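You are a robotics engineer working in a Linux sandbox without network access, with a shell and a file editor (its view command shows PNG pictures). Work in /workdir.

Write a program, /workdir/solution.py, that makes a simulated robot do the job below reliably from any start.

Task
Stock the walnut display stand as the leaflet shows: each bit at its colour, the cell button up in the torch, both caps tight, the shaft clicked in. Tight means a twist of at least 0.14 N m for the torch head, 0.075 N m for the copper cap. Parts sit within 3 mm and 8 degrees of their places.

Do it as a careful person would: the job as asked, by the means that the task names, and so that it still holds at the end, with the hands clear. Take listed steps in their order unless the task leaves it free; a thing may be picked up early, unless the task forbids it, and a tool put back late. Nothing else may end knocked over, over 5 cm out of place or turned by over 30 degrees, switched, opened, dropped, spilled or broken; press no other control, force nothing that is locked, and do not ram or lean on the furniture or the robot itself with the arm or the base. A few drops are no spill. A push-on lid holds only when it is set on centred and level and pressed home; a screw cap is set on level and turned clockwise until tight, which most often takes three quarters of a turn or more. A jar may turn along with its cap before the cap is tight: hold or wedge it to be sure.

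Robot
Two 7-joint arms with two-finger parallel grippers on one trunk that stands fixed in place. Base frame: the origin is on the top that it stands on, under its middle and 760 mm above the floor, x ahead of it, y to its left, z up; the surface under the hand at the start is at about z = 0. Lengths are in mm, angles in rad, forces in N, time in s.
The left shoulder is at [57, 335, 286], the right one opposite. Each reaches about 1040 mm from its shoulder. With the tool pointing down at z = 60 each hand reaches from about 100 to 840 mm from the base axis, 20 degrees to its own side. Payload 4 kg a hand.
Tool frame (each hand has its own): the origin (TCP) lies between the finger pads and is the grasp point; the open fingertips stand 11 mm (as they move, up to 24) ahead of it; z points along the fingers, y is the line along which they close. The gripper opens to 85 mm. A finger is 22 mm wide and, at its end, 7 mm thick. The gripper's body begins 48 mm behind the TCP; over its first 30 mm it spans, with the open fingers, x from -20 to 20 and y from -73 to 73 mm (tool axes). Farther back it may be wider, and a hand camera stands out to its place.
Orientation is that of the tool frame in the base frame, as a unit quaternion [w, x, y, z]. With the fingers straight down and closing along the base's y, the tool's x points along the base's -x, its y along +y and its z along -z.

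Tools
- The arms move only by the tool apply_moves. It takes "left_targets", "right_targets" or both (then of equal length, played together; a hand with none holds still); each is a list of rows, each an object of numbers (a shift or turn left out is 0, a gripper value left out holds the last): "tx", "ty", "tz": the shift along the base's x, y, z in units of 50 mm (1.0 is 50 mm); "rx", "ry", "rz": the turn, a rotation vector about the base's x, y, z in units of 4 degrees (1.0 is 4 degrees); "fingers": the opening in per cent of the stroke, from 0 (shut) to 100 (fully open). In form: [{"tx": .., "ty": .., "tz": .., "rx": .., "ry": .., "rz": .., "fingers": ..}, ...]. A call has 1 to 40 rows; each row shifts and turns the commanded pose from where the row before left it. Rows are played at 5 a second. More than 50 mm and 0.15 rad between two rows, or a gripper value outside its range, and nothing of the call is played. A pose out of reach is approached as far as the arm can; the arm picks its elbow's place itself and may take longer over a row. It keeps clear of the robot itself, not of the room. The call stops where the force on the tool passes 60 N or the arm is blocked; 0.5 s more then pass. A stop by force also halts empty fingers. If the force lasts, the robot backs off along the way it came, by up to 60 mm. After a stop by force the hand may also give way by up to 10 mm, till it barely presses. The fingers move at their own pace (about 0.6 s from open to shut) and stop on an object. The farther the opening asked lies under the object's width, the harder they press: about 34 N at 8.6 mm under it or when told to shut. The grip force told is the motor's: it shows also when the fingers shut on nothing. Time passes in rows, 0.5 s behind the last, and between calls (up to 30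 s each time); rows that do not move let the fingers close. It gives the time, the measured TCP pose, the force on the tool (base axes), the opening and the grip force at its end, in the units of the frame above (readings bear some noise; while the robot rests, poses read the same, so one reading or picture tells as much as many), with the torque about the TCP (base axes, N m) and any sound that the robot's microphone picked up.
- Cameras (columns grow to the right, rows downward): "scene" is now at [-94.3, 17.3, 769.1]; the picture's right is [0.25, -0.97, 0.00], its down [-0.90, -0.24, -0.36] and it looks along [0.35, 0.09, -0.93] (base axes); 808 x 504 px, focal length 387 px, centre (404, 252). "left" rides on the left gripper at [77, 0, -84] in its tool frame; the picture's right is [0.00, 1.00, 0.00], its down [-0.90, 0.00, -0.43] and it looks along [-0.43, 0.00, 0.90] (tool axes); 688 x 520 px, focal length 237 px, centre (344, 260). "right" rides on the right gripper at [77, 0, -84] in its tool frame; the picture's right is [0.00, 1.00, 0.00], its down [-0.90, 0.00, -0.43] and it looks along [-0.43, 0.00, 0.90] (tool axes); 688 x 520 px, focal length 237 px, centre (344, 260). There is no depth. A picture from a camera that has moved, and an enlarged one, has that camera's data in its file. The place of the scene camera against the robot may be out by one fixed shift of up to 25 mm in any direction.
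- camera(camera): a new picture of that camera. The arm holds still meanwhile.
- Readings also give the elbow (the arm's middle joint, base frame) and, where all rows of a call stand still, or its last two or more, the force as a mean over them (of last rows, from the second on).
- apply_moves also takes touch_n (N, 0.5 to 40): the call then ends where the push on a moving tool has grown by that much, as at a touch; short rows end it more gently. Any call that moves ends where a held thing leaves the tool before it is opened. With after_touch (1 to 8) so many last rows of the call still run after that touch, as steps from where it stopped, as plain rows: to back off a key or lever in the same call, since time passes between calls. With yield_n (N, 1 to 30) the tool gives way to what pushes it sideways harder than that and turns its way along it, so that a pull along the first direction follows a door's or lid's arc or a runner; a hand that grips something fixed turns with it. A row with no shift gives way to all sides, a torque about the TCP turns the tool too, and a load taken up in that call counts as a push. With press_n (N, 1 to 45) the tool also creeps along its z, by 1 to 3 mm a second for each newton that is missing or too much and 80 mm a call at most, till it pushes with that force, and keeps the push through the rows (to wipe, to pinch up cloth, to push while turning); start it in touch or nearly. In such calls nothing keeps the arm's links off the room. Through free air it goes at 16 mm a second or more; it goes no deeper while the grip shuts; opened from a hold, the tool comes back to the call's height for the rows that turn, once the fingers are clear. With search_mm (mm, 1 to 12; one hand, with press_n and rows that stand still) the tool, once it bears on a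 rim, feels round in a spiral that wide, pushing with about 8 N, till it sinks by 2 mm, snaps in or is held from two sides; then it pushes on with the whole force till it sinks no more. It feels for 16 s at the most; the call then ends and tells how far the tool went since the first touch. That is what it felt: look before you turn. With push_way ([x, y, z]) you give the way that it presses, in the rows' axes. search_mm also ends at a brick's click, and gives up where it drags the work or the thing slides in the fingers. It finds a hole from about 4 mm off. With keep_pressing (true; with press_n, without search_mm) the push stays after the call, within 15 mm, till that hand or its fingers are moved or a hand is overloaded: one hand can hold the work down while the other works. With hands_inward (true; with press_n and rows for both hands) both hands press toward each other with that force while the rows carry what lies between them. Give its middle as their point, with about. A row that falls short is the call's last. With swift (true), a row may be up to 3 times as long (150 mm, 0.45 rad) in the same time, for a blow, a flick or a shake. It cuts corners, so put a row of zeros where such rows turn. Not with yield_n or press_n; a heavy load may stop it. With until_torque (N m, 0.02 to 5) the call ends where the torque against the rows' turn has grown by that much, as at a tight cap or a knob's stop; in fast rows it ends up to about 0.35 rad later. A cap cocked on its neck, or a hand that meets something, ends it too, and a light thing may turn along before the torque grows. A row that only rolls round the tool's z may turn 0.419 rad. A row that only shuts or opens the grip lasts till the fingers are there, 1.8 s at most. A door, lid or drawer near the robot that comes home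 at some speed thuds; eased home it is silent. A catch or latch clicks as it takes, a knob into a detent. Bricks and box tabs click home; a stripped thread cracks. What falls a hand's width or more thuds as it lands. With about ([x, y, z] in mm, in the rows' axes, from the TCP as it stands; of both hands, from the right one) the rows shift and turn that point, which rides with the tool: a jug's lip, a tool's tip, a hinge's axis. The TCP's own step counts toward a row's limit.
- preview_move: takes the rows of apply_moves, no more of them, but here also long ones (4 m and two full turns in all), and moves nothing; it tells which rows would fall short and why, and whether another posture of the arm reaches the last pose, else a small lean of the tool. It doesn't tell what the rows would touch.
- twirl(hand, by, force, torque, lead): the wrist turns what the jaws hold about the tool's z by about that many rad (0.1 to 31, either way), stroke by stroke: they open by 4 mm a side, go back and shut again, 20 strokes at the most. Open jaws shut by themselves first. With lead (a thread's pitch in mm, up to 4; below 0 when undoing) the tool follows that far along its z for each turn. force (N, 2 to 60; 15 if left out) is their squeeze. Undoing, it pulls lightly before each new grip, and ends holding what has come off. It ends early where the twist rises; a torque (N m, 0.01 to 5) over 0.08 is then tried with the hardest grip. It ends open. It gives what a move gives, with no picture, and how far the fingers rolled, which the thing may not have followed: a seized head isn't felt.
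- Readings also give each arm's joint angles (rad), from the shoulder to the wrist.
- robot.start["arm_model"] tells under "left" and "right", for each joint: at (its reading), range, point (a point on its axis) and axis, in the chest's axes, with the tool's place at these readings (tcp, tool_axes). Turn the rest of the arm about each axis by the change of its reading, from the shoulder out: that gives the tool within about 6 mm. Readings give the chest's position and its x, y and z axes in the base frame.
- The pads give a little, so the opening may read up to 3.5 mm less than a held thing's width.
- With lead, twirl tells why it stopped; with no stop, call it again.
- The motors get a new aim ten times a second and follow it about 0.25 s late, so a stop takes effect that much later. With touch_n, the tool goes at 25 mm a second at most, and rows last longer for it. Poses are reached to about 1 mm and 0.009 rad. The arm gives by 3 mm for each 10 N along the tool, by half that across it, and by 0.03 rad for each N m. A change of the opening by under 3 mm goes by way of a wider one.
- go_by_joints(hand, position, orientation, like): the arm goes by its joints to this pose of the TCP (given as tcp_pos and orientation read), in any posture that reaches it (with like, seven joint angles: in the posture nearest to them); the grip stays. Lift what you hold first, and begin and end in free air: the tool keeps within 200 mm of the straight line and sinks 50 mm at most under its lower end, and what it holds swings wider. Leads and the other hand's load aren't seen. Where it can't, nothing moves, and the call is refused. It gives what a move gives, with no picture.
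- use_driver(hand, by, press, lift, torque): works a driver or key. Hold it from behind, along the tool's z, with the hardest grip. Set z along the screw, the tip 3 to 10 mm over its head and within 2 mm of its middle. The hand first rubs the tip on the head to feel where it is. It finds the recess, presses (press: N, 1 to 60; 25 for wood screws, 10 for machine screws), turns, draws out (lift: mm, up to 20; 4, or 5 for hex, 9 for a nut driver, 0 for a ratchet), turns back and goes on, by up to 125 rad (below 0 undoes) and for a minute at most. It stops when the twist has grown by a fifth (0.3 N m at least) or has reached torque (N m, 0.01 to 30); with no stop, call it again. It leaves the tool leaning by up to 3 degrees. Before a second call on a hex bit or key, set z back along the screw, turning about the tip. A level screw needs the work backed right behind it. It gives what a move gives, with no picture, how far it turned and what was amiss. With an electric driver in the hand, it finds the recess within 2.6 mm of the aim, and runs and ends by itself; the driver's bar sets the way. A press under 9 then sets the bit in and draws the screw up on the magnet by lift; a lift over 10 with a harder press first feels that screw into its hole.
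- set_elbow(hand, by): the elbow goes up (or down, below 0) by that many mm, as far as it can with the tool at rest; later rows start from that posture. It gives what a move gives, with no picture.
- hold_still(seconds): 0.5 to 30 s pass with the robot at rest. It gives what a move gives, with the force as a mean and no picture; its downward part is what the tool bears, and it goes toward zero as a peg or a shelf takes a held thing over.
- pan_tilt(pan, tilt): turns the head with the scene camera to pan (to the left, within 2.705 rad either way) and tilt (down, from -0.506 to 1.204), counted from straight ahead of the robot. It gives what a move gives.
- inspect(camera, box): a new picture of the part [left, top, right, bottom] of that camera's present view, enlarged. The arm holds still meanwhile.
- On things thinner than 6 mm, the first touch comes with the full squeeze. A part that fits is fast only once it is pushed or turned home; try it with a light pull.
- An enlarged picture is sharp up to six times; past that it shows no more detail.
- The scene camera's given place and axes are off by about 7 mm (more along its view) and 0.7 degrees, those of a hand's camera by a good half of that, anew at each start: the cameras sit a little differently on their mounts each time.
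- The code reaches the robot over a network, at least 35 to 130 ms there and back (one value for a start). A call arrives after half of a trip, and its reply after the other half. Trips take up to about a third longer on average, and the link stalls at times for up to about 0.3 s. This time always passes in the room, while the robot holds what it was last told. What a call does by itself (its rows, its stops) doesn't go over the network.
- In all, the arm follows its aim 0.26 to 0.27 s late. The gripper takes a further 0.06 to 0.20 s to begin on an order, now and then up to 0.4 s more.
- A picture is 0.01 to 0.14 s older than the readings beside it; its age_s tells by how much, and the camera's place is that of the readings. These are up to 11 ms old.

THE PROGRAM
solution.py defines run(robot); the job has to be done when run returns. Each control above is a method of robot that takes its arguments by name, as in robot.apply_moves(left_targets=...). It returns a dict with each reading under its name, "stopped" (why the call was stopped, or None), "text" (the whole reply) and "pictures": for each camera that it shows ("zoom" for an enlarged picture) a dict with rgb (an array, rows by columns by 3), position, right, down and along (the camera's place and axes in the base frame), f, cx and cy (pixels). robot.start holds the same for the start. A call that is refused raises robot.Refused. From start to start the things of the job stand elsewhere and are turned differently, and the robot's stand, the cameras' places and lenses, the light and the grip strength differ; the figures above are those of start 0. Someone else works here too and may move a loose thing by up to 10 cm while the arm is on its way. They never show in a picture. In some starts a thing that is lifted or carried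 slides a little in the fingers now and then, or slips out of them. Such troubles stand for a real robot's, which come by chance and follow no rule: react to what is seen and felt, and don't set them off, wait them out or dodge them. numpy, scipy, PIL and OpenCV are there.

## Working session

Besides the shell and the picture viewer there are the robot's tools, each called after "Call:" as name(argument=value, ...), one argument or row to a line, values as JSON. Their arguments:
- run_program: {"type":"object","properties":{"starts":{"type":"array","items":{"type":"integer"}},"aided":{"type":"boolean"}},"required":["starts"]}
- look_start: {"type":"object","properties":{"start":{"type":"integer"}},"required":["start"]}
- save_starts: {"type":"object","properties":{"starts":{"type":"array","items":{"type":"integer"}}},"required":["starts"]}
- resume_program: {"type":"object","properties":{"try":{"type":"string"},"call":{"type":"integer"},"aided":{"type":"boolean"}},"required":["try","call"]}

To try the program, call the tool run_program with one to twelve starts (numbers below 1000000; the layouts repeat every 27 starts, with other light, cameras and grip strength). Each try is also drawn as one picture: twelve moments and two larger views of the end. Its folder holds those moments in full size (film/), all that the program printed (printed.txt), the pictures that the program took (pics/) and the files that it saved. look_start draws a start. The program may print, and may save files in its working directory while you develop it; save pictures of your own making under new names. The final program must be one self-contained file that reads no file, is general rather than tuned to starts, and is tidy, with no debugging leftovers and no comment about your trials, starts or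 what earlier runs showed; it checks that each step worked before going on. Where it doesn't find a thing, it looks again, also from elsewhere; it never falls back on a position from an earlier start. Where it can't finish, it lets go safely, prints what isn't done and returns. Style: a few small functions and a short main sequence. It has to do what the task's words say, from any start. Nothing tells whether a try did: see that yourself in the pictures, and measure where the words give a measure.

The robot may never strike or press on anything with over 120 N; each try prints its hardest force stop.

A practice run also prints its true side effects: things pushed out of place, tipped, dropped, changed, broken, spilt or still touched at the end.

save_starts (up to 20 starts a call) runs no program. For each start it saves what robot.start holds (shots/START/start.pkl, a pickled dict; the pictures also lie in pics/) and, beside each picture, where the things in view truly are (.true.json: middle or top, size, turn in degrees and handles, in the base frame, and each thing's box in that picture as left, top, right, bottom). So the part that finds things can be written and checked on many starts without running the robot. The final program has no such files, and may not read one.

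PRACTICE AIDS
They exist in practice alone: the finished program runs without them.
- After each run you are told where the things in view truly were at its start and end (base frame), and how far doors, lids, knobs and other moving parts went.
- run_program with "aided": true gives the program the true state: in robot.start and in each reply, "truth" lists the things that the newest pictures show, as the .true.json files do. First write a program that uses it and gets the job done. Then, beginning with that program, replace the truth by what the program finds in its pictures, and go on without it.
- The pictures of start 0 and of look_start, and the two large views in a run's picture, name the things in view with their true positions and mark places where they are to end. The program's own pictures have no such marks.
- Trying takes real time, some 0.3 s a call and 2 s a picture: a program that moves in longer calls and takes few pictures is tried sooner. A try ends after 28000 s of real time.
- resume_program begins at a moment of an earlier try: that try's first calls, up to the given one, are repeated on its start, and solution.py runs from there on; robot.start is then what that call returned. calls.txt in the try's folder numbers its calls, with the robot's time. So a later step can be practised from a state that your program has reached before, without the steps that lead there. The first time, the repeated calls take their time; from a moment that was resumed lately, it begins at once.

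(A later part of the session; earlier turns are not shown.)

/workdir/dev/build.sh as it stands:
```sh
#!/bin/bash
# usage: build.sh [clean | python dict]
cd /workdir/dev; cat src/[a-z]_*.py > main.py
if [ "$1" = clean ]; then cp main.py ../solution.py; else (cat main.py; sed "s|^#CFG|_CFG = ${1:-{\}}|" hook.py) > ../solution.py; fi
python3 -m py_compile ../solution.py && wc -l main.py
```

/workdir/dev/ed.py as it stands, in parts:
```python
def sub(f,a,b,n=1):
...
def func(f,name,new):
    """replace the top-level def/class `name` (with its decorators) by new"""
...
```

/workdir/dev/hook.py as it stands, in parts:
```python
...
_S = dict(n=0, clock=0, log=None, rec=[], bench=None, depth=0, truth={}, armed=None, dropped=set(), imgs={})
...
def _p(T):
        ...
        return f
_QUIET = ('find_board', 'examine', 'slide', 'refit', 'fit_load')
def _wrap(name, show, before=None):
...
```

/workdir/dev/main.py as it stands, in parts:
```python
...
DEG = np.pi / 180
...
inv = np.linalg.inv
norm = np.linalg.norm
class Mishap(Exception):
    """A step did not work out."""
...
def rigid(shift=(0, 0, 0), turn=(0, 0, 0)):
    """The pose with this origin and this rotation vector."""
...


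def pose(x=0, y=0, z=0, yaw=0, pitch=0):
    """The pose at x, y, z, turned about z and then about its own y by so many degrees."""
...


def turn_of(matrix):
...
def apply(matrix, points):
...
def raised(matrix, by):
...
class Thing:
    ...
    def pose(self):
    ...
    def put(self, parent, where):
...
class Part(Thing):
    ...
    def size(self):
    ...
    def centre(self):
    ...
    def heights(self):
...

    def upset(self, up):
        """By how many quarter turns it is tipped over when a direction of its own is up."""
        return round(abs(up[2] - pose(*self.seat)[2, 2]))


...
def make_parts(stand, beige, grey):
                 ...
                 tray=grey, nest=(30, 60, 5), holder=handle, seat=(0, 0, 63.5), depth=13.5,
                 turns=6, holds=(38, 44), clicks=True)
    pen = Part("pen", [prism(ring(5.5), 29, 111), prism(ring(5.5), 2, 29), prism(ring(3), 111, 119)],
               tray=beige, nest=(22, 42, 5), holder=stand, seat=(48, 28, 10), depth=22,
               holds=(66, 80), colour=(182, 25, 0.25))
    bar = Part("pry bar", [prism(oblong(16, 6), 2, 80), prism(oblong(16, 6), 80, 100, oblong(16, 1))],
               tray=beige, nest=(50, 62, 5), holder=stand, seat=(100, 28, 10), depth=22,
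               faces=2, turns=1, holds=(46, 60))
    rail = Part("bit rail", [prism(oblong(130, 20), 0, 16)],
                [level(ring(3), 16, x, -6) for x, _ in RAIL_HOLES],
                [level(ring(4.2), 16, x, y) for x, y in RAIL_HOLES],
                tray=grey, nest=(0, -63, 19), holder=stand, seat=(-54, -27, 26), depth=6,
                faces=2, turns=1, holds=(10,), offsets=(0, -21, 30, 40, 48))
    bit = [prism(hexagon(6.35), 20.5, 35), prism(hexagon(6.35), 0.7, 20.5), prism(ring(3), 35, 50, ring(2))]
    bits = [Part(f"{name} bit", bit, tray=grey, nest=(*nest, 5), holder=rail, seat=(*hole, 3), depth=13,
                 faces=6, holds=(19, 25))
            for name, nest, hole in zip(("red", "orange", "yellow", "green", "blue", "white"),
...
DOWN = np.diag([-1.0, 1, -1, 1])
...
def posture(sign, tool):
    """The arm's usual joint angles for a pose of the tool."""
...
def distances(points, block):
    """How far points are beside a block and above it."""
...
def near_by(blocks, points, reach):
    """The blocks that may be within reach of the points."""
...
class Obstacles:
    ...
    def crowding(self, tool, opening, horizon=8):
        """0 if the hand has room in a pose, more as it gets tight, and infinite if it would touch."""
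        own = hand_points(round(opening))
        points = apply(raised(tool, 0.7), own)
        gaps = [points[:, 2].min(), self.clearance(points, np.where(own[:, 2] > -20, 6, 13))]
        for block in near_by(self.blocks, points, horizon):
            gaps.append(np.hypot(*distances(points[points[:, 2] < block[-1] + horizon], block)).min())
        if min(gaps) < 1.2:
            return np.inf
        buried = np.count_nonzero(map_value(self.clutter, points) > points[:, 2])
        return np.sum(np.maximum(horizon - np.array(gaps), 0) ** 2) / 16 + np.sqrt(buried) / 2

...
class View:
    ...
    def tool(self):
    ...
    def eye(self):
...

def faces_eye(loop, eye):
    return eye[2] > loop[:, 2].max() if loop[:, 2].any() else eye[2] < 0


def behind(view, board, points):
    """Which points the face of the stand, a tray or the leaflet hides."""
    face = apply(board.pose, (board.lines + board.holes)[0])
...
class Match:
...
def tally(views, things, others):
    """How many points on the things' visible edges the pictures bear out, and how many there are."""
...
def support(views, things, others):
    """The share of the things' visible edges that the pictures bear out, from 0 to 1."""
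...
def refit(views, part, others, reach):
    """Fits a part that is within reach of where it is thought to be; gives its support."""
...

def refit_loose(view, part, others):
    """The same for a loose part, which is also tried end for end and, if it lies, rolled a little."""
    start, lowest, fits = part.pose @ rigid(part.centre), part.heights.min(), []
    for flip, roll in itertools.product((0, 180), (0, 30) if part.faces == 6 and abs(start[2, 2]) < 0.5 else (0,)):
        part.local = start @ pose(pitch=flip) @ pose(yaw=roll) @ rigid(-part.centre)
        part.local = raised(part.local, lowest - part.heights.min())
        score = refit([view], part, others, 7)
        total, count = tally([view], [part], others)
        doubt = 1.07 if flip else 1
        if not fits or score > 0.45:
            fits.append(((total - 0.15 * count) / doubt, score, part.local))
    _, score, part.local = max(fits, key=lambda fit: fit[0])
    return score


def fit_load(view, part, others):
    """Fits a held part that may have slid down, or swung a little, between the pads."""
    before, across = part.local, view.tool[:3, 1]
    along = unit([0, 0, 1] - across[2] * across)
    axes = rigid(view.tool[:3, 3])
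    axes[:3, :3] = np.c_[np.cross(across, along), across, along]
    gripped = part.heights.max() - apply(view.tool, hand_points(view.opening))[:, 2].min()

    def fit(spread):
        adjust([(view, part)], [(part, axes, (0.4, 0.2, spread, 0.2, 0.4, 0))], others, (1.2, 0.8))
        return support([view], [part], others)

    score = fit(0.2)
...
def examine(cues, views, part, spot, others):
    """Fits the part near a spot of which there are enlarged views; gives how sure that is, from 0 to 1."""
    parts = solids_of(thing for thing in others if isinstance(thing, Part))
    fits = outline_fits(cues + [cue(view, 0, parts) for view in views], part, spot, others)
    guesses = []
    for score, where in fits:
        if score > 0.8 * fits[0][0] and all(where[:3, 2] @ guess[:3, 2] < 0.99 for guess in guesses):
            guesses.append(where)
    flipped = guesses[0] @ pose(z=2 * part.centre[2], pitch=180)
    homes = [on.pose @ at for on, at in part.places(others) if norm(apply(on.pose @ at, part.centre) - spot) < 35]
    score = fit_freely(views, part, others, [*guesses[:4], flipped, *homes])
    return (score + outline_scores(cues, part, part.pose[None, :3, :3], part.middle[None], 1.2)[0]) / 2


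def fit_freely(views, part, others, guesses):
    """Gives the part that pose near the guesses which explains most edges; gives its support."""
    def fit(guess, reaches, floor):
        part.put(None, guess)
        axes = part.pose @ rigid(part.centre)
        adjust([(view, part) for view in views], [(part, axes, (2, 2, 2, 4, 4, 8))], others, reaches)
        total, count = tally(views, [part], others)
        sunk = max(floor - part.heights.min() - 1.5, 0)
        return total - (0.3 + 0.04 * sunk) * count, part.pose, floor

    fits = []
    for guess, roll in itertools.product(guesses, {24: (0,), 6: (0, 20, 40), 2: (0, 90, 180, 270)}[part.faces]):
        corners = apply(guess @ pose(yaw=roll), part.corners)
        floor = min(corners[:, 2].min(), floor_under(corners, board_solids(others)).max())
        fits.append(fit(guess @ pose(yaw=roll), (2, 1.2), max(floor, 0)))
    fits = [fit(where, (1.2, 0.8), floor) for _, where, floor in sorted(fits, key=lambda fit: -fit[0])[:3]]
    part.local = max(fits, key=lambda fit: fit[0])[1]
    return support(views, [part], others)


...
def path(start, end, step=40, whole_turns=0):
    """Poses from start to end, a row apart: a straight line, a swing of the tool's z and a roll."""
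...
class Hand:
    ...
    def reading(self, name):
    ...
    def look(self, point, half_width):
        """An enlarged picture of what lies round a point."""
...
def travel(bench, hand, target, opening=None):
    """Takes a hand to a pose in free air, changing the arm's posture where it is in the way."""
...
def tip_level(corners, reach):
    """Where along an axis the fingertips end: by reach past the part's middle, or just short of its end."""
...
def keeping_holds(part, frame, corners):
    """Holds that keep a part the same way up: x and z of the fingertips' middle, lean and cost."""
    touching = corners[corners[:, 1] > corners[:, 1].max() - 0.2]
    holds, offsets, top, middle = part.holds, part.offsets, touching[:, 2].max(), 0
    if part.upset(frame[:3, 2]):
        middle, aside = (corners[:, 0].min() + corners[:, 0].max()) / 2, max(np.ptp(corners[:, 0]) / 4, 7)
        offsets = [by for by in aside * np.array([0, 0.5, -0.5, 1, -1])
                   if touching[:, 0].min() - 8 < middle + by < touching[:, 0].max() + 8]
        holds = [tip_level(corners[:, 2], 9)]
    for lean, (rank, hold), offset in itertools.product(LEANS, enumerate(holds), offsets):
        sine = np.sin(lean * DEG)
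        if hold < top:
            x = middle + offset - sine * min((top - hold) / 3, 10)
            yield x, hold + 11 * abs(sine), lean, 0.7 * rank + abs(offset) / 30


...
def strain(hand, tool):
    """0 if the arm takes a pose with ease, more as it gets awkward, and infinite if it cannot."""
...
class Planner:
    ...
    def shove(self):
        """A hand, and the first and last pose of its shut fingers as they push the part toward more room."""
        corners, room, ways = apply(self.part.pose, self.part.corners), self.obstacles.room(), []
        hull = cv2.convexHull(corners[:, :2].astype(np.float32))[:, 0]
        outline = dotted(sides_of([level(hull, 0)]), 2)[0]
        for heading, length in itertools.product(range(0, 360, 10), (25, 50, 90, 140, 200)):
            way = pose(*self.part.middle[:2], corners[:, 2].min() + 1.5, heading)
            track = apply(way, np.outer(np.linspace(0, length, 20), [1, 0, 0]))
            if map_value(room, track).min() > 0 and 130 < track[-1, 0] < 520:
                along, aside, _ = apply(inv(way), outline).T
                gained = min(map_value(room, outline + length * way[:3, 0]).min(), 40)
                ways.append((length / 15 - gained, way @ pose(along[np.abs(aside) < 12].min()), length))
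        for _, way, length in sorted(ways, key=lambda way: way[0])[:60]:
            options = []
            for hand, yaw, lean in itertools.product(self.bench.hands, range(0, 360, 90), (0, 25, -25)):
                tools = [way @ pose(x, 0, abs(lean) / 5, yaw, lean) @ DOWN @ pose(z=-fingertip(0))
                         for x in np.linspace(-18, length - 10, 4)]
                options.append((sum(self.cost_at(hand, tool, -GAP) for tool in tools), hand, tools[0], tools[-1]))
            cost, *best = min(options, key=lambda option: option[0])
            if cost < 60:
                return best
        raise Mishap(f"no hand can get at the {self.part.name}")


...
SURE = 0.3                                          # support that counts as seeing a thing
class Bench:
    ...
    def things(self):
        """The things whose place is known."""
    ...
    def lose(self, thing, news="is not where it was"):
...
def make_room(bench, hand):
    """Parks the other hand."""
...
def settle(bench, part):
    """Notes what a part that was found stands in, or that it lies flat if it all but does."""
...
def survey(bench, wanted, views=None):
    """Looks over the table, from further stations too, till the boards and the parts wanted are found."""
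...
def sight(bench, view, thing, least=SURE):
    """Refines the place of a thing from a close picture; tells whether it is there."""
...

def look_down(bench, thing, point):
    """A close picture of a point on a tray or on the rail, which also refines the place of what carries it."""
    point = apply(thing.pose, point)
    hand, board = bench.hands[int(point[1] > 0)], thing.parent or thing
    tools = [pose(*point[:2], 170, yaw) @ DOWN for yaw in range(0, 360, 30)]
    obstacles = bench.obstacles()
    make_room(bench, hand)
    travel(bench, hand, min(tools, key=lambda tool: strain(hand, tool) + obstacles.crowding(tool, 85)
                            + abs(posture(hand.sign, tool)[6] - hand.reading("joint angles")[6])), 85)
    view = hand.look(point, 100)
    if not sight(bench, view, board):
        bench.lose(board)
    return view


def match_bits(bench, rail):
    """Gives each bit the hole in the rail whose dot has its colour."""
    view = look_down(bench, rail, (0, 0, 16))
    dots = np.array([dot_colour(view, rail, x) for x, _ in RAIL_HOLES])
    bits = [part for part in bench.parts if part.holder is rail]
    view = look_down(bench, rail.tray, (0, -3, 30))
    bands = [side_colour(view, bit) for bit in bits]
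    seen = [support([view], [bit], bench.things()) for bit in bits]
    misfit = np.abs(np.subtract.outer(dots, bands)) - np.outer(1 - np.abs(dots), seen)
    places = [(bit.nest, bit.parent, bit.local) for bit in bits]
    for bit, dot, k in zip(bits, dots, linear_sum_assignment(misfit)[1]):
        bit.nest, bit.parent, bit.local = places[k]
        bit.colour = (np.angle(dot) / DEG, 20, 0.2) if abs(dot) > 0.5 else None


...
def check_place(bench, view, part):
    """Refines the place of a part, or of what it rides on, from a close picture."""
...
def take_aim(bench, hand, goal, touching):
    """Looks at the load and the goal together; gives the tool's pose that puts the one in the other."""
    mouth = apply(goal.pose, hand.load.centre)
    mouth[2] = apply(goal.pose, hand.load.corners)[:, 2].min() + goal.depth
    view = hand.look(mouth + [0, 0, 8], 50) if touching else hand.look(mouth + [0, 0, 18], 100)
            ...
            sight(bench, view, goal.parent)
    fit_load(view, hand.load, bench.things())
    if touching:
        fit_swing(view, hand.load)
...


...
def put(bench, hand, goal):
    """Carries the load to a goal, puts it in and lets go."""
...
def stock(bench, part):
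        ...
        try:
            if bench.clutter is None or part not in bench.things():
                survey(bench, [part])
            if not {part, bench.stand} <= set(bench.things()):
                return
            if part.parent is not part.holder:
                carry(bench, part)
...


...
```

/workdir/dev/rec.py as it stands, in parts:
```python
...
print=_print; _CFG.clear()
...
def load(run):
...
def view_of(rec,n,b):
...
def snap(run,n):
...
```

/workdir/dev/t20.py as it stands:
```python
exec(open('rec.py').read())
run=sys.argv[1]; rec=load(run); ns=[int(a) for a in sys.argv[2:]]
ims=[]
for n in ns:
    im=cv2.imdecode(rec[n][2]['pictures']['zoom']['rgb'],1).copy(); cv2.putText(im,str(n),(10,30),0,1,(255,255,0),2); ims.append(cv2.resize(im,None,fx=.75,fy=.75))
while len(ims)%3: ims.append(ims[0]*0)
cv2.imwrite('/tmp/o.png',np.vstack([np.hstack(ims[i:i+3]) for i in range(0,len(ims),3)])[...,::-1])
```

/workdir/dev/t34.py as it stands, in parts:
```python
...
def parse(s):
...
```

```bash
cd /workdir/runs; for d in 024_start98 024_start105 024_start72 023_start79; do echo $d; grep -E 'refit bit rail|examine bit rail' $d/log.txt | sed -E 's/^\[ *([0-9]+) +[0-9.]+\] /\1 /; s/bit rail //; s/ [0-9.]+s$//' | cut -c1-90 | head -30; done; cd ../dev; python3 t20.py 024_start98 284 300 316 326 366 388 | head
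```

```text
024_start98
278 examine 0.48 sup 0.55 views 2 (163.7,327.4,35.1 y89.1 t178.8)
284 refit 0.53 (163.9,330.7,35.0 y88.9 t180.0)
284 refit 0.33 (164.1,330.8,19.0 y89.2 t0.0)
300 refit 0.37 (456.0,-185.3,16.0 y0.1 t180.0)
300 refit 0.32 (455.5,-191.0,0.0 y0.2 t0.0)
316 refit 0.39 (361.9,-181.2,65.0 z>-25 t90.0 r180)
316 refit 0.68 (376.2,-188.0,65.0 z>155 t90.0 r0)
326 refit 0.42 (379.5,-187.4,65.0 z>160 t90.0 r0)
326 refit 0.64 (365.2,-182.2,65.0 z>-20 t90.0 r180)
331 refit 0.43 (364.9,-181.9,65.0 z>-26 t90.0 r180)
331 refit 0.63 (379.4,-188.9,65.0 z>154 t90.0 r0)
336 refit 0.35 (379.1,-188.1,65.0 z>157 t90.0 r0)
336 refit 0.66 (364.7,-181.9,65.0 z>-21 t90.0 r180)
341 refit 0.44 (364.4,-181.6,65.0 z>-27 t90.0 r180)
341 refit 0.66 (378.6,-189.0,65.0 z>153 t90.0 r0)
346 refit 0.39 (379.1,-188.0,65.0 z>157 t90.0 r0)
346 refit 0.60 (364.3,-181.8,65.0 z>-23 t90.0 r180)
351 refit 0.57 (364.9,-181.8,65.0 z>-31 t90.0 r180)
351 refit 0.37 (378.5,-189.8,65.0 z>150 t90.0 r0)
366 refit 0.45 (360.9,-179.1,65.0 z>-34 t90.0 r180)
366 refit 0.69 (374.2,-188.0,65.0 z>154 t90.0 r0)
388 refit 0.46 (362.5,-180.0,65.0 z>-32 t90.0 r180)
388 refit 0.74 (376.1,-188.4,65.0 z>148 t90.0 r0)
395 refit 0.35 (377.1,-187.1,65.0 z>153 t90.0 r0)
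395 refit 0.58 (362.9,-179.9,65.0 z>-27 t90.0 r180)
400 refit 0.45 (363.4,-178.8,65.0 z>-39 t90.0 r180)
400 refit 0.76 (375.8,-188.4,65.0 z>146 t90.0 r0)
405 refit 0.39 (375.5,-189.5,65.0 z>142 t90.0 r0)
405 refit 0.60 (362.5,-179.6,65.0 z>-29 t90.0 r180)
410 refit 0.45 (363.7,-178.7,65.0 z>-40 t90.0 r180)
024_start105
293 refit 0.63 (318.6,-456.6,0.0 y-119.5 t0.0)
293 refit 0.55 (318.6,-456.7,16.0 y-119.5 t180.0)
320 examine 0.51 sup 0.59 views 3 (347.6,-505.0,9.8 z>-12 t90.8 r-89)
326 refit 0.47 (347.1,-503.1,10.0 z>-12 t90.0 r-90)
326 refit 0.46 (362.7,-506.4,10.0 z>168 t90.0 r-90)
352 examine 0.45 sup 0.51 views 3 (283.8,-488.0,9.7 z>-12 t91.8 r-90)
358 refit 0.50 (282.6,-488.3,10.0 z>-12 t90.0 r-90)
358 refit 0.52 (298.2,-491.8,10.0 z>168 t90.0 r-90)
374 refit 0.72 (265.2,-13.1,65.0 z>-146 t90.0 r0)
374 refit 0.76 (252.1,-22.1,65.0 z>30 t90.0 r180)
390 refit 0.57 (460.1,-185.0,0.0 y0.2 t0.0)
390 refit 0.48 (460.0,-185.1,16.0 y0.2 t180.0)
402 refit 0.55 (168.3,30.6,26.0 y72.7 t0.0)
421 refit 0.68 (169.1,30.6,26.0 y72.7 t0.0)
424 refit 0.45 (168.6,30.2,26.0 y72.6 t0.0)
440 refit 0.50 (168.7,31.7,26.0 y72.7 t0.0)
456 refit 0.58 (168.6,31.2,26.0 y72.5 t0.0)
472 refit 0.58 (168.2,30.8,26.0 y72.6 t0.0)
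489 refit 0.62 (168.6,30.4,26.0 y72.5 t0.0)
505 refit 0.63 (167.9,30.0,26.0 y72.4 t0.0)
508 refit 0.50 (168.2,30.3,26.0 y72.3 t0.0)
024_start72
361 examine 0.56 sup 0.58 views 3 (203.1,192.0,18.6 y-102.3 t1.0)
367 refit 0.66 (203.1,191.2,19.0 y-102.3 t0.0)
367 refit 0.56 (204.8,199.1,35.0 y-102.3 t180.0)
379 refit 0.55 (254.7,47.3,26.0 y-109.6 t0.0)
395 refit 0.64 (254.8,47.8,26.0 y-109.6 t0.0)
398 refit 0.60 (254.5,47.3,26.0 y-109.8 t0.0)
414 refit 0.59 (254.5,47.7,26.0 y-109.3 t0.0)
432 refit 0.51 (253.7,48.1,26.0 y-109.5 t0.0)
448 refit 0.61 (255.1,47.9,26.0 y-109.7 t0.0)
464 refit 0.52 (255.0,47.7,26.0 y-109.6 t0.0)
480 refit 0.51 (255.3,47.8,26.0 y-109.6 t0.0)
483 refit 0.50 (255.1,47.5,26.0 y-109.6 t0.0)
486 refit 0.46 (255.3,47.5,26.0 y-109.7 t0.0)
489 refit 0.44 (255.1,47.3,26.0 y-109.7 t0.0)
492 refit 0.49 (255.1,47.4,26.0 y-109.6 t0.0)
495 refit 0.42 (255.0,47.8,26.0 y-109.7 t0.0)
498 refit 0.48 (255.1,47.3,26.0 y-109.6 t0.0)
501 refit 0.42 (254.7,47.3,26.0 y-109.6 t0.0)
504 refit 0.46 (254.9,47.5,26.0 y-109.6 t0.0)
507 refit 0.44 (254.8,48.0,26.0 y-109.6 t0.0)
510 refit 0.48 (254.8,47.7,26.0 y-109.6 t0.0)
513 refit 0.44 (255.3,48.0,26.0 y-109.5 t0.0)
516 refit 0.47 (254.8,47.4,26.0 y-109.5 t0.0)
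520 refit 0.54 (255.2,48.2,26.0 y-109.5 t0.0)
023_start79
476 examine 0.49 sup 0.55 views 2 (193.0,347.0,18.8 y-93.2 t7.4)
482 refit 0.58 (192.8,346.3,18.8 y-93.0 t7.4)
497 refit 0.52 (226.6,193.8,26.0 y-106.8 t0.0)
517 refit 0.61 (227.7,193.9,26.0 y-107.6 t0.0)
535 refit 0.60 (226.8,193.3,26.0 y-106.9 t0.0)
551 refit 0.63 (227.0,193.2,26.0 y-107.0 t0.0)
567 refit 0.52 (226.1,194.1,26.0 y-106.6 t0.0)
583 refit 0.54 (226.0,194.3,26.0 y-106.6 t0.0)
586 refit 0.61 (226.8,193.9,26.0 y-106.8 t0.0)
589 refit 0.65 (226.6,193.7,26.0 y-106.9 t0.0)
605 refit 0.52 (226.7,193.4,26.0 y-106.8 t0.0)
```

View /tmp/o.png

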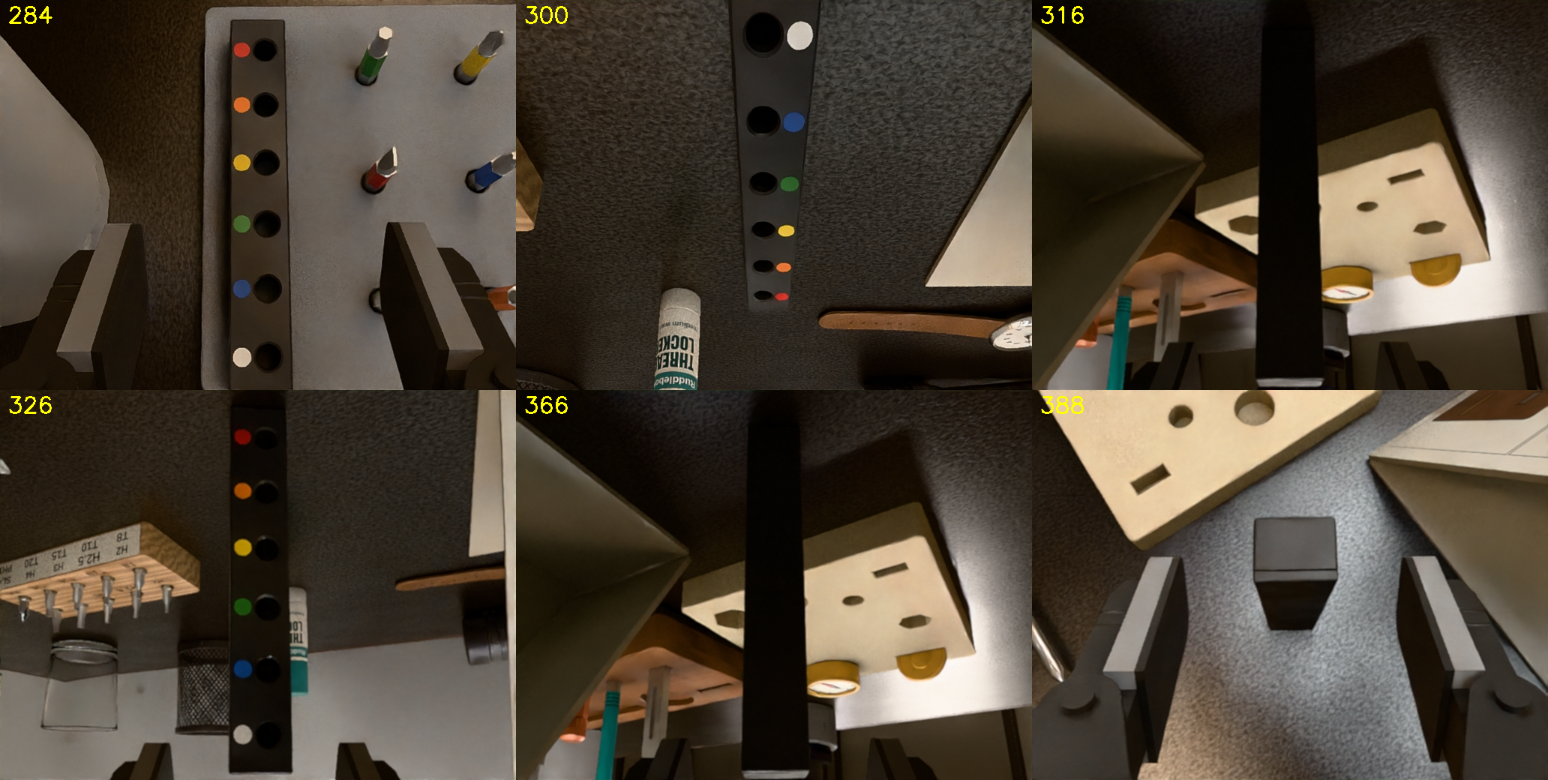

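```bash
cd /workdir/dev; ./lg 024_start98 360 392 | grep -v 'slide \|take_aim\|support' | cut -c1-330 | head -50; cat t31.py
```

```text
[360 1055.8] r 1 [369.5,-184.9,82.0] F [0.7,-0.5,-0.7] o 31.3 j7 1.8 
[361 1057.4] r 5 [370.1,-184.8,152.3] F [0.3,-0.4,0.0] o 31.3 j7 1.9 
[363 1057.4] plan_move bit rail right cost 14.9 pick(393.3,-198.4,74.3 z>150 t135.0 r0) put(196.4,112.0,60.9 z>95 t135.0 r180) span 20.0 to stand drop 0
[364 1064.0] r 27 [391.8,-199.6,143.7] F [0.4,0.4,-0.5] o 49.3 j7 -0.3 
[366 1064.0] refit bit rail 0.45 (360.9,-179.1,65.0 z>-34 t90.0 r180)
[366 1064.0] refit bit rail 0.69 (374.2,-188.0,65.0 z>154 t90.0 r0)
[367 1066.1] r 4 {'touch_n': 6} [389.1,-199.0,162.5] F [-0.2,0.3,0.7] o 29.2 j7 -0.4 
[368 1070.3] r 18 {'touch_n': 4} [389.4,-198.3,74.1] F [0.6,-0.3,0.8] o 29.2 j7 -0.3 
[369 1071.5] r 1 [389.3,-198.4,73.9] F [0.2,0.0,0.5] o 20.1 j7 -0.3 
[370 1072.7] r 3 [389.0,-198.5,94.9] F [-1.2,-0.2,0.2] o 20.1 j7 -0.3 
[371 1080.1] r 33 [238.5,41.2,206.2] F [0.2,1.3,-0.2] o 20.1 j7 -3.1 right hand out of reach,approached as far as the arm can: row 25 (row 25: joint 6,7 at its end (1 is at the shoulder); short by 13.0 mm and 0.14 rad)
[372 1080.9] r 3 [238.7,41.0,207.1] F [-0.6,0.4,0.2] o 20.1 j7 -3.1 right hand out of reach,approached as far as the arm can: row 1 (row 1: joint 6,7 at its end (1 is at the shoulder); short by 30.0 mm and 0.0 rad)
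[372 1080.9] REFUSED go_by_joints it found no way there; nothing moved
[373 1087.7] r 30 [290.3,-521.2,398.1] F [0.5,0.2,-1.7] o 20.1 j7 1.3 
[373 1087.7] REFUSED go_by_joints it found no way there; nothing moved
[374 1095.1] r 40 [214.7,-3.5,261.9] F [0.1,-0.3,0.3] o 19.9 j7 -3.1 right hand out of reach,approached as far as the arm can: row 31 (row 31: joint 6,7 at its end (1 is at the shoulder); short by 14.0 mm and 0.105 rad)
[375 1096.2] r 2 [215.2,-4.9,264.9] F [-0.3,0.6,0.4] o 19.9 j7 -3.1 right hand out of reach,approached as far as the arm can: row 1 (row 1: joint 6,7 at its end (1 is at the shoulder); short by 31.0 mm and 0.0 rad)
[375 1096.2] REFUSED go_by_joints it found no way there; nothing moved
[376 1101.8] r 24 [389.7,-199.1,108.5] F [-0.2,-0.4,0.3] o 19.9 j7 0.0 
[377 1101.8] fit_load bit rail 0.30 moved [-0.53 -0.07 0.33] [ 0.03 -0.32 -0.03]
[378 1104.1] r 7 {'touch_n': 5} [389.8,-199.7,78.1] F [0.1,0.1,0.2] o 19.9 j7 0.0 
[379 1105.6] r 7 {'touch_n': 5} [390.2,-198.2,76.5] F [-0.2,-1.0,0.1] o 19.9 j7 0.0 @ 5: TOUCH
[379 1105.6] insert bit rail True off [0.31 0.65 2.28] depth 0
[380 1107.1] r 1 [390.0,-198.6,76.4] F [-0.4,0.0,-0.1] o 30.4 j7 0.0 
[381 1108.7] r 5 [389.5,-198.8,147.4] F [-1.0,0.2,0.2] o 30.4 j7 -0.0 
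[381 1108.7] PRINT bit rail: the right hand cannot get there
[383 1108.7] plan_move bit rail right cost 19.7 pick(389.8,-198.7,74.3 z>146 t135.0 r180) put(196.4,112.0,60.9 z>95 t135.0 r0) span 20.0 to stand drop 0
[384 1110.6] r 3 [389.8,-199.0,244.8] F [0.7,0.0,-0.8] o 30.4 j7 -0.2 
[385 1114.6] r go_by 0 [390.2,-198.9,244.9] F [-0.2,0.1,0.3] o 30.4 j7 -0.8 
[386 1120.0] r 23 [389.4,-198.5,143.8] F [-0.5,0.0,0.2] o 49.0 j7 1.7 
[388 1120.0] refit bit rail 0.46 (362.5,-180.0,65.0 z>-32 t90.0 r180)
[388 1120.0] refit bit rail 0.74 (376.1,-188.4,65.0 z>148 t90.0 r0)
[390 1120.0] plan_move bit rail right cost 25.2 pick(345.4,-169.5,69.9 z>-32 t125.0 r0) put(322.6,-454.2,36.1 z>60 t145.0 r180) span 20.0 to None drop 0
[391 1151.7] r 3 [389.0,-198.9,238.5] F [0.4,0.2,-0.3] o 49.0 j7 1.7 
[392 1154.9] r go_by 0 [389.5,-199.0,238.5] F [0.1,0.3,1.3] o 49.0 j7 2.4 
RuntimeError: too many mishaps
exec(open('rec.py').read())
run,side,a,z=sys.argv[1],sys.argv[2],int(sys.argv[3]),int(sys.argv[4]); rec=load(run); b=bench_of(rec); h=next(h for h in b.hands if h.side==side); last=None
np.set_printoptions(precision=1,sign=' ',floatmode='fixed')
for n in range(a,min(z,len(rec))):
    name,kw,r=rec[n]
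    if name in('inspect','preview_move') or not(kw.get('hand')==side or side+'_targets' in kw): continue
    h.reply=r; j=np.array(h.reading('joint angles'))
    if last is None or np.abs(j-last).max()>.35 or name=='go_by_joints':
        print(n,name[:5],h.measured[:3,3].round().astype(int),j,posture(h.sign,h.measured),'el',(np.array(h.reading('elbow'))-elbow_for(h.sign,h.measured)).round().astype(int),int(h.is_contorted())); last=j
```

```bash
cd /workdir/dev; timeout 100 python3 t31.py 024_start98 right 352 393 | head -30; cat > t42.py <<'E'
exec(open('t34.py').read().split("def cases")[0])
np.set_printoptions(precision=2,sign=' ',floatmode='fixed')
a,z=parse('(389.0,-198.5,200 z>154 t135.0 r0)'),parse('(196.4,112.0,200 z>95 t135.0 r180)')
print(turn_of(inv(a)@z), posture(-1,a), posture(-1,z))
for w in (-1,0,1):
    P=path(a,z,30,w); print(w,len(P))
    for T in P[::max(len(P)//7,1)]+P[-1:]: print('  ',posture(-1,T))
E
python3 t42.py | head -40
```

```text
352 apply [ 371 -185  162] [ 0.0  0.3 -0.5  2.0  0.2  0.8  1.9] [-0.2  0.4 -0.9  2.0  0.4  0.9  1.7] el [-23  37  10] 0
364 apply [ 392 -200  144] [ 0.1  0.8  0.1  1.6 -0.4  1.5 -0.3] [-0.2  0.8 -0.5  1.5 -0.2  1.4 -0.7] el [-8 97 17] 0
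371 apply [ 238   41  206] [ 1.6  1.1  1.8  2.3 -1.4  2.1 -3.1] [-0.1  0.4 -0.9  2.3 -0.9  0.4  2.7] el [-156  391 -188] 1
373 apply [ 290 -521  398] [ 1.9  0.1  2.7  1.6 -0.0  1.6  1.3] [-2.3  0.2 -1.9  1.6  0.2  1.6  0.9] el [  69  101    9] 1
374 apply [215  -4 262] [ 1.8  1.0  2.3  2.3 -1.2  2.0 -3.1] [-0.9  0.3 -1.9  2.3 -0.4  0.5  2.0] el [-127  443 -188] 1
376 apply [ 390 -199  108] [ 0.5  0.9  0.7  1.6 -0.8  1.7  0.0] [-0.2  0.9 -0.5  1.6 -0.2  1.3 -0.7] el [ -2 229 -22] 1
385 go_by [ 390 -199  245] [-0.3  0.7 -0.5  1.5 -0.2  1.6 -0.8] [-0.3  0.7 -0.5  1.5 -0.2  1.6 -0.8] el [ 0  1 -2] 0
386 apply [ 389 -198  144] [-0.6  1.3 -1.4  1.6  0.5  1.5  1.7] [-0.3  0.8 -0.5  1.6 -0.2  1.4  2.4] el [  29 -154 -158] 1
392 go_by [ 390 -199  238] [-0.3  0.7 -0.5  1.5 -0.2  1.6  2.4] [-0.3  0.7 -0.5  1.5 -0.2  1.6  2.4] el [ 2 -3  3] 0
[-0.00  0.90 -2.26] [-0.21  0.77 -0.50  1.48 -0.15  1.58 -0.68] [ 0.26  0.41 -0.90  2.32 -2.25  0.16  2.86]
-1 60
   [-0.21  0.75 -0.51  1.50 -0.16  1.56 -0.54]
   [-0.22  0.67 -0.56  1.66 -0.24  1.38  0.59]
   [-0.22  0.60 -0.61  1.81 -0.33  1.20  1.73]
   [-0.20  0.54 -0.68  1.94 -0.43  1.01  2.88]
   [-0.18  0.48 -0.76  2.07 -0.56  0.81 -2.23]
   [-0.11  0.44 -0.83  2.17 -0.72  0.60 -1.04]
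   [-0.00  0.41 -0.89  2.26 -0.99  0.38  0.24]
   [ 0.18  0.40 -0.90  2.31 -1.69  0.19  1.93]
   [ 0.26  0.41 -0.90  2.32 -2.25  0.16  2.86]
0 18
   [-0.21  0.73 -0.52  1.55 -0.19  1.51 -0.56]
   [-0.22  0.66 -0.56  1.68 -0.25  1.36 -0.31]
   [-0.22  0.60 -0.61  1.80 -0.33  1.21 -0.06]
   [-0.21  0.55 -0.67  1.92 -0.41  1.05  0.20]
   [-0.19  0.50 -0.73  2.02 -0.51  0.89  0.47]
   [-0.15  0.46 -0.79  2.12 -0.63  0.72  0.75]
   [-0.09  0.43 -0.85  2.20 -0.79  0.54  1.06]
   [ 0.02  0.41 -0.89  2.27 -1.04  0.36  1.46]
   [ 0.17  0.40 -0.90  2.31 -1.64  0.20  2.18]
   [ 0.26  0.41 -0.90  2.32 -2.25  0.16  2.86]
1 28
   [-0.21  0.74 -0.51  1.53 -0.17  1.53 -0.83]
   [-0.22  0.66 -0.57  1.69 -0.26  1.34 -1.41]
   [-0.21  0.58 -0.63  1.85 -0.36  1.15 -1.98]
   [-0.20  0.51 -0.71  1.99 -0.47  0.94 -2.54]
   [-0.15  0.46 -0.79  2.12 -0.62  0.72 -3.08]
   [-0.07  0.42 -0.86  2.22 -0.84  0.49  2.72]
   [ 0.09  0.40 -0.90  2.29 -1.29  0.26  2.44]
   [ 0.26  0.41 -0.90  2.32 -2.25  0.16  2.86]
```

```bash
cd /workdir/runs; for d in 024_*; do echo "$d calls $(grep -o '^\[ *[0-9]*' $d/log.txt | tail -1) short $(grep -c 'approached as far' $d/log.txt) own-body $(grep -ci 'would meet\|robot.s body\|own body' $d/log.txt) go_by $(grep -c 'go_by 0' $d/log.txt) refused $(grep -c REFUSED $d/log.txt)"; done; grep -h 'approached as far' 024_*/log.txt | sed -E 's/^\[ *([0-9]+) +[0-9.]+\] +/\1 /; s/F \[[^]]*\]//; s/(left|right) hand out of reach, approached as far as the arm can//; s/\(1 is at the shoulder\)//; s/ +/ /g' | cut -c1-190 | head -50
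```

```text
024_start101 calls [485 short 1 own-body 1 go_by 7 refused 1
024_start102 calls [662 short 9 own-body 16 go_by 26 refused 6
024_start105 calls [550 short 4 own-body 2 go_by 22 refused 5
024_start67 calls [396 short 0 own-body 0 go_by 6 refused 0
024_start68 calls [417 short 0 own-body 0 go_by 7 refused 0
024_start69 calls [447 short 0 own-body 0 go_by 11 refused 0
024_start72 calls [561 short 0 own-body 0 go_by 19 refused 1
024_start80 calls [408 short 1 own-body 0 go_by 9 refused 2
024_start84 calls [439 short 2 own-body 0 go_by 10 refused 2
024_start87 calls [421 short 0 own-body 0 go_by 10 refused 0
024_start93 calls [407 short 0 own-body 0 go_by 8 refused 0
024_start98 calls [505 short 6 own-body 2 go_by 20 refused 3
264 l apply 35 [173.4, 330.2, 210.7] o 19.8 j7 2.7 : row 7 (row 7: the arm would meet the robot's body; short by 28.0 mm and 0.017 rad)
99 r apply 5 [123.1, -267.0, 155.7] o 48.6 j7 2.8 : row 4 (row 4: the arm would meet the robot's body; short by 5.0 mm and 0.0 rad)
100 r apply 3 [123.7, -266.7, 158.7] o 48.6 j7 2.8 : row 1 (row 1: the arm would meet the robot's body; short by 34.0 mm and 0.0 rad)
102 r apply 4 [123.8, -267.1, 211.8] o 48.6 j7 3.0 : row 2 (row 2: the arm would meet the robot's body; short by 18.0 mm and 0.0 rad)
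105 r apply 3 [123.8, -267.1, 212.0] o 48.6 j7 3.0 : row 1 (row 1: the arm would meet the robot's body; short by 37.0 mm and 0.0 rad)
107 r apply 5 [124.1, -268.0, 212.9] o 48.6 j7 3.0 : row 3 (row 3: the arm would meet the robot's body; short by 37.0 mm and 0.0 rad)
116 r apply 22 [141.1, -293.6, 197.6] o 48.6 j7 2.8 : row 19 (row 19: the arm would meet the robot's body; short by 17.0 mm and 0.14 rad)
120 r apply 22 [140.4, -292.3, 206.2] o 48.6 j7 2.8 : row 19 (row 19: the arm would meet the robot's body; short by 18.0 mm and 0.14 rad)
124 l apply 24 [124.5, -265.9, 154.7] o 49.0 j7 1.4 : row 24 (row 24: the arm would meet the robot's body; short by 26.0 mm and 0.0 rad)
125 l apply 3 [124.1, -266.1, 223.4] o 49.2 j7 1.4 : row 2 (row 2: the arm would meet the other arm; short by 5.0 mm and 0.0 rad)
129 r apply 12 [199.2, -61.2, 204.0] o 18.0 j7 -0.7 : row 7 (row 7: joint 1 at its end ; short by 6.0 mm and 0.017 rad)
220 l apply 11 [153.4, 98.0, 201.9] o 12.1 j7 1.9 : row 9 (row 9: joint 1 at its end ; short by 27.0 mm and 0.035 rad)
276 l apply 35 [167.4, 338.5, 210.9] o 20.0 j7 2.8 : row 6 (row 6: the arm would meet the robot's body; short by 26.0 mm and 0.017 rad)
410 l apply 5 [217.8, 322.6, 157.6] o 85.2 j7 3.1 : row 2 (row 2: joint 7 at its end ; short by 5.0 mm and 0.087 rad)
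224 r apply 10 [271.1, -44.2, 177.9] o 10.7 j7 -1.6 : row 8 (row 8: joint 1 at its end ; short by 26.0 mm and 0.07 rad)
252 r apply 17 {'touch_n': 5} [213.9, -129.5, 117.0] o 10.9 j7 -1.2 : row 9 (row 9: joint 1 at its end ; short by 3.0 mm and 0.0 rad)
253 r apply 8 {'touch_n': 10} [214.3, -130.1, 113.6] o 10.9 j7 -1.2 : row 3 (row 3: joint 1 at its end ; short by 3.0 mm and 0.0 rad)
258 l apply 40 [164.3, 268.9, 286.7] o 0.0 j7 3.0 : row 7 (row 7: joint 6, 7 at its end ; short by 10.0 mm and 0.0 rad) | stopped in row 7 (left hand): the held thing left the tool
321 r apply 25 [355.4, -177.1, 190.8] o 49.0 j7 -3.1 : row 20 (row 20: the arm would meet the robot's body; short by 4.0 mm and 0.14 rad)
371 r apply 33 [238.5, 41.2, 206.2] o 20.1 j7 -3.1 : row 25 (row 25: joint 6, 7 at its end ; short by 13.0 mm and 0.14 rad)
372 r apply 3 [238.7, 41.0, 207.1] o 20.1 j7 -3.1 : row 1 (row 1: joint 6, 7 at its end ; short by 30.0 mm and 0.0 rad)
374 r apply 40 [214.7, -3.5, 261.9] o 19.9 j7 -3.1 : row 31 (row 31: joint 6, 7 at its end ; short by 14.0 mm and 0.105 rad)
375 r apply 2 [215.2, -4.9, 264.9] o 19.9 j7 -3.1 : row 1 (row 1: joint 6, 7 at its end ; short by 31.0 mm and 0.0 rad)
```

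```bash
cd /workdir/dev; cat > /tmp/e1.py <<'E'
exec(open('/workdir/dev/ed.py').read())
sub('a','''    def upset(self, up):''','''    def lookalike(self, flip, roll):
        """A turn about its middle, end for end and then round its length, by so many degrees."""
        length = np.eye(3)[self.size.argmax() if self.faces == 2 else 2]
        return rigid(self.centre) @ pose(pitch=flip) @ rigid(turn=length * roll * DEG) @ rigid(-self.centre)

    def upset(self, up):''')
sub('a','''        for block in near_by(self.blocks, points, horizon):
            gaps.append(np.hypot(*distances(points[points[:, 2] < block[-1] + horizon], block)).min())
''','''        leeway = np.where(own[:, 2] < -135, 11, 0)  # thin things fit between the wrist's sparse points
        for block in near_by(self.blocks, points, horizon + 11):
            low = points[:, 2] - leeway < block[-1] + horizon
            gaps.append(np.min(np.hypot(*distances(points[low], block)) - leeway[low], initial=horizon))
''')
func('b','refit_loose','''
def refit_loose(view, part, others):
    """The same for a loose part, which is also tried end for end and rolled over."""
    start, lowest, fits = part.pose, part.heights.min(), []
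    rolls = (0, 90, 180, 270) if part.faces == 2 else (0, 30) if part.faces == 6 and abs(start[2, 2]) < 0.5 else (0,)
    for flip, roll in itertools.product((0, 180), rolls):
        part.local = start @ part.lookalike(flip, roll)
        part.local = raised(part.local, lowest - part.heights.min())
        score = refit([view], part, others, 7)
        total, count = tally([view], [part], others)
        doubt = 1.07 if flip or roll > 30 else 1
        if not fits or score > 0.45:
            fits.append(((total - 0.15 * count) / doubt, score, part.local))
    _, score, part.local = max(fits, key=lambda fit: fit[0])
    return score


def fit_roll(view, part, others):
    """Finds how far a hexagonal part that is held by its corners has rolled between the pads."""
    def merit(roll):
        part.local = before @ pose(yaw=roll)
        return support([view], [part], others) - abs(roll) / 400

    before = part.local
    if part.faces == part.turns == 6 and np.ptp(part.solids[0] @ before[1, :3]) > 1.03 * part.size[1]:
        part.local = before @ pose(yaw=max(range(-30, 31, 3), key=merit))
''')
sub('b',"flipped = guesses[0] @ pose(z=2 * part.centre[2], pitch=180)","flipped = guesses[0] @ part.lookalike(180, 0)")
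sub('b','''        corners = apply(guess @ pose(yaw=roll), part.corners)
''','''        guess = guess @ part.lookalike(0, roll)
        corners = apply(guess, part.corners)
''')
sub('b',"fits.append(fit(guess @ pose(yaw=roll), (2, 1.2), max(floor, 0)))","fits.append(fit(guess, (2, 1.2), max(floor, 0)))")
sub('d',"holds = [tip_level(corners[:, 2], 9)]","holds = [tip_level(corners[:, 2], 9), top - 7]")
func('e','look_down','''
def look_down(bench, point):
    """A close picture of a point from above."""
    def cost(tool):
        return (strain(hand, tool) + obstacles.crowding(tool, 85) + norm(tool[:3, 3] - point) / 10
                + abs(posture(hand.sign, tool)[6] - hand.reading("joint angles")[6]))

    hand, obstacles = bench.hands[int(point[1] > 0)], bench.obstacles()
    make_room(bench, hand)
    travel(bench, hand, min((pose(point[0] + ahead, point[1], z, yaw) @ DOWN for ahead in (0, 100)
                             for z in (170, 240, 310) for yaw in range(0, 360, 30)), key=cost), 85)
    return hand.look(point, 100)


def reconsider(bench, view, part):
    """Checks in a close picture which way up and round a part is."""
    before = part.parent, part.local
    part.put(None, part.pose)
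    if refit_loose(view, part, bench.things()) > 1.3 * SURE:
        settle(bench, part)
    else:
        part.parent, part.local = before
''')
sub('e','''    view = look_down(bench, rail, (0, 0, 16))
''','''    view = look_down(bench, rail.middle)
    check_place(bench, view, rail)
    reconsider(bench, view, rail)
    if rail.parent is not rail.holder:
        raise Mishap("the bit rail is the wrong way round")
''')
sub('e','''    view = look_down(bench, rail.tray, (0, -3, 30))
''','''    view = look_down(bench, apply(rail.tray.pose, (0, -3, 30)))
    if not sight(bench, view, rail.tray):
        bench.lose(rail.tray)
''')
sub('e','''    fit_load(view, hand.load, bench.things())
''','''    fit_roll(view, hand.load, bench.things())
    fit_load(view, hand.load, bench.things())
''')
sub('e','''                survey(bench, [part])
''','''                survey(bench, [part])
                if part in bench.things() and part.parent is None:
                    reconsider(bench, look_down(bench, part.middle), part)
''')
sub('d','''        raise Mishap(f"no hand can get at the {self.part.name}")''','''        return self.bench.lose(self.part, "is where no hand can get at it")''')
E
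python3 /tmp/e1.py; cat >> hook.py <<'E'
_wrap('fit_roll', lambda r, v, p, *a: f"{p.name} {turn_of(inv(_S['was'])@p.pose)[2]/DEG:.0f}" if np.abs(p.pose-_S['was']).max() > 1e-6 else None, _b4)
_wrap('refit_loose', lambda r, v, t, *a: f'{t.name} {r:.2f} {_p(t.pose)}')
E
sed -i "s/_QUIET = ('find_board', 'examine', 'slide', 'refit', 'fit_load')/_QUIET = ('find_board', 'examine', 'slide', 'refit', 'fit_load', 'fit_roll')/" hook.py
./build.sh "{'maxbad':10}"
cat > t43.py <<'E'
# refit_loose from each of the 8 variants of a logged rail pose
exec(open('t34.py').read().split("def cases")[0])
for run,s,items in [('024_start98',258,[(284,'(163.9,330.7,35.0 y88.9 t180.0)'),(300,'(456.0,-185.3,16.0 y0.1 t180.0)'),(316,'(376.2,-188.0,65.0 z>155 t90.0 r0)'),(326,'(365.2,-182.2,65.0 z>-20 t90.0 r180)'),(388,'(376.1,-188.4,65.0 z>148 t90.0 r0)')]),
  ('024_start105',298,[(293,'(318.6,-456.6,0.0 y-119.5 t0.0)'),(326,'(347.1,-503.1,10.0 z>-12 t90.0 r-90)'),(358,'(282.6,-488.3,10.0 z>-12 t90.0 r-90)'),(374,'(265.2,-13.1,65.0 z>-146 t90.0 r0)'),(390,'(460.1,-185.0,0.0 y0.2 t0.0)'),(402,'(168.3,30.6,26.0 y72.7 t0.0)'),(404,'(168.3,30.6,26.0 y72.7 t0.0)')]),
  ('024_start72',340,[(367,'(203.1,191.2,19.0 y-102.3 t0.0)'),(379,'(254.7,47.3,26.0 y-109.6 t0.0)'),(381,'(254.7,47.3,26.0 y-109.6 t0.0)')])]:
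    rec=load(run); b=snap(run,s); p=b.parts[9]
    for n,P in items:
        while rec[n][0]!='inspect': n+=1
        v=view_of(rec,n,b); P=parse(P); low=apply(P,p.corners)[:,2].min(); out=[]
        for flip,roll in itertools.product((0,180),(0,90,180,270)):
            p.put(None,P@p.lookalike(flip,roll)); p.local=raised(p.local,low-p.heights.min())
            sc=refit([v],p,b.things(),7); t,c=tally([v],[p],b.things()); out.append(f'{sc:.2f}/{t-.15*c:3.0f}')
        print(run[9:],n,*out)
E
timeout 300 python3 t43.py | head -30
```

```text
2072 main.py
98 284 0.57/101 0.37/ 52 0.64/226 0.39/ 56 0.33/ 83 0.36/ 51 0.57/101 0.39/ 56
98 300 0.45/ 67 0.37/ 50 0.51/168 0.36/ 49 0.31/ 75 0.36/ 49 0.45/ 67 0.37/ 50
98 316 0.71/191 0.55/241 0.47/178 0.54/146 0.38/101 0.55/238 0.68/129 0.55/146
98 326 0.57/109 0.51/224 0.51/224 0.49/135 0.37/137 0.51/222 0.57/111 0.50/139
98 388 0.76/186 0.54/118 0.45/160 0.54/119 0.45/161 0.55/123 0.76/186 0.56/124
105 293 0.63/225 0.38/ 54 0.55/ 96 0.40/ 58 0.55/ 96 0.39/ 56 0.32/ 81 0.39/ 57
105 326 0.46/ 75 0.31/ 78 0.46/ 75 0.44/ 79 0.46/ 73 0.26/ 58 0.46/ 75 0.44/ 79
105 358 0.50/ 81 0.31/ 74 0.52/ 87 0.40/ 59 0.52/ 86 0.30/ 71 0.51/ 82 0.40/ 59
105 374 0.70/280 0.48/ 94 0.77/249 0.50/ 97 0.76/246 0.48/ 93 0.52/233 0.48/ 94
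105 390 0.57/195 0.35/ 47 0.48/ 77 0.37/ 50 0.48/ 77 0.36/ 48 0.31/ 74 0.36/ 48
105 402 0.55/145 0.48/ 61 0.58/ 79 0.47/ 58 0.58/ 79 0.48/ 61 0.28/ 47 0.47/ 59
105 405 0.60/230 0.44/ 82 0.51/100 0.34/ 87 0.52/103 0.43/ 80 0.25/ 50 0.23/ 36
72 367 0.65/228 0.44/ 67 0.57/ 92 0.45/ 68 0.57/ 92 0.45/ 68 0.36/ 90 0.45/ 68
72 379 0.55/141 0.41/ 45 0.50/ 62 0.36/ 38 0.50/ 62 0.41/ 46 0.32/ 59 0.36/ 38
72 382 0.62/236 0.26/ 50 0.58/122 0.35/ 57 0.58/120 0.24/ 43 0.34/ 96 0.34/ 54
```

```bash
cd /workdir/dev; cat > /tmp/e2.py <<'E'
exec(open('/workdir/dev/ed.py').read())
func('b','faces_eye','''
def faces_eye(loop, eye):
    """Whether an eye looks at a closed line from its own side, and not just along it."""
    height = eye[2] - loop[:, 2].max() if loop[:, 2].any() else -eye[2]
    return height > 0.22 * norm(eye - loop.mean(0))
''')
sub('b','''        doubt = 1.07 if flip or roll > 30 else 1
        if not fits or score > 0.45:
            fits.append(((total - 0.15 * count) / doubt, score, part.local))
''','''        doubt = 1.6 if fits and score < 0.45 else 1.07 if flip or roll > 30 else 1
        fits.append(((total - 0.15 * count) / doubt, score, part.local))
''')
E
python3 /tmp/e2.py; ./build.sh "{'maxbad':10}"; timeout 300 python3 t43.py | head -30
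```

```text
2073 main.py
98 284 0.57/101 0.37/ 52 0.64/226 0.39/ 56 0.33/ 83 0.36/ 51 0.57/101 0.39/ 56
98 300 0.45/ 67 0.37/ 50 0.51/168 0.36/ 49 0.31/ 75 0.36/ 49 0.45/ 67 0.37/ 50
98 316 0.71/191 0.54/143 0.47/178 0.54/146 0.38/101 0.54/144 0.68/129 0.55/146
98 326 0.57/109 0.49/138 0.51/224 0.49/135 0.37/137 0.49/137 0.57/111 0.50/139
98 388 0.76/186 0.54/118 0.76/185 0.54/119 0.76/187 0.55/123 0.76/186 0.56/124
105 293 0.63/225 0.38/ 54 0.55/ 96 0.40/ 58 0.55/ 96 0.39/ 56 0.32/ 81 0.39/ 57
105 326 0.46/ 75 0.31/ 78 0.46/ 75 0.44/ 79 0.46/ 73 0.26/ 58 0.46/ 75 0.44/ 79
105 358 0.50/ 81 0.31/ 74 0.52/ 87 0.40/ 59 0.52/ 86 0.30/ 71 0.51/ 82 0.40/ 59
105 374 0.70/280 0.48/ 94 0.77/249 0.50/ 97 0.76/246 0.48/ 93 0.52/233 0.48/ 94
105 390 0.57/195 0.35/ 47 0.48/ 77 0.37/ 50 0.48/ 77 0.36/ 48 0.31/ 74 0.36/ 48
105 402 0.55/145 0.48/ 61 0.58/ 79 0.47/ 58 0.58/ 79 0.48/ 61 0.28/ 47 0.47/ 59
105 405 0.60/230 0.44/ 82 0.51/100 0.46/ 88 0.52/103 0.43/ 80 0.25/ 50 0.45/ 83
72 367 0.65/228 0.44/ 67 0.57/ 92 0.45/ 68 0.57/ 92 0.45/ 68 0.36/ 90 0.45/ 68
72 379 0.55/141 0.41/ 45 0.50/ 62 0.36/ 38 0.50/ 62 0.41/ 46 0.32/ 59 0.36/ 38
72 382 0.62/236 0.37/ 63 0.58/122 0.35/ 57 0.58/120 0.36/ 59 0.34/ 96 0.34/ 54
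```

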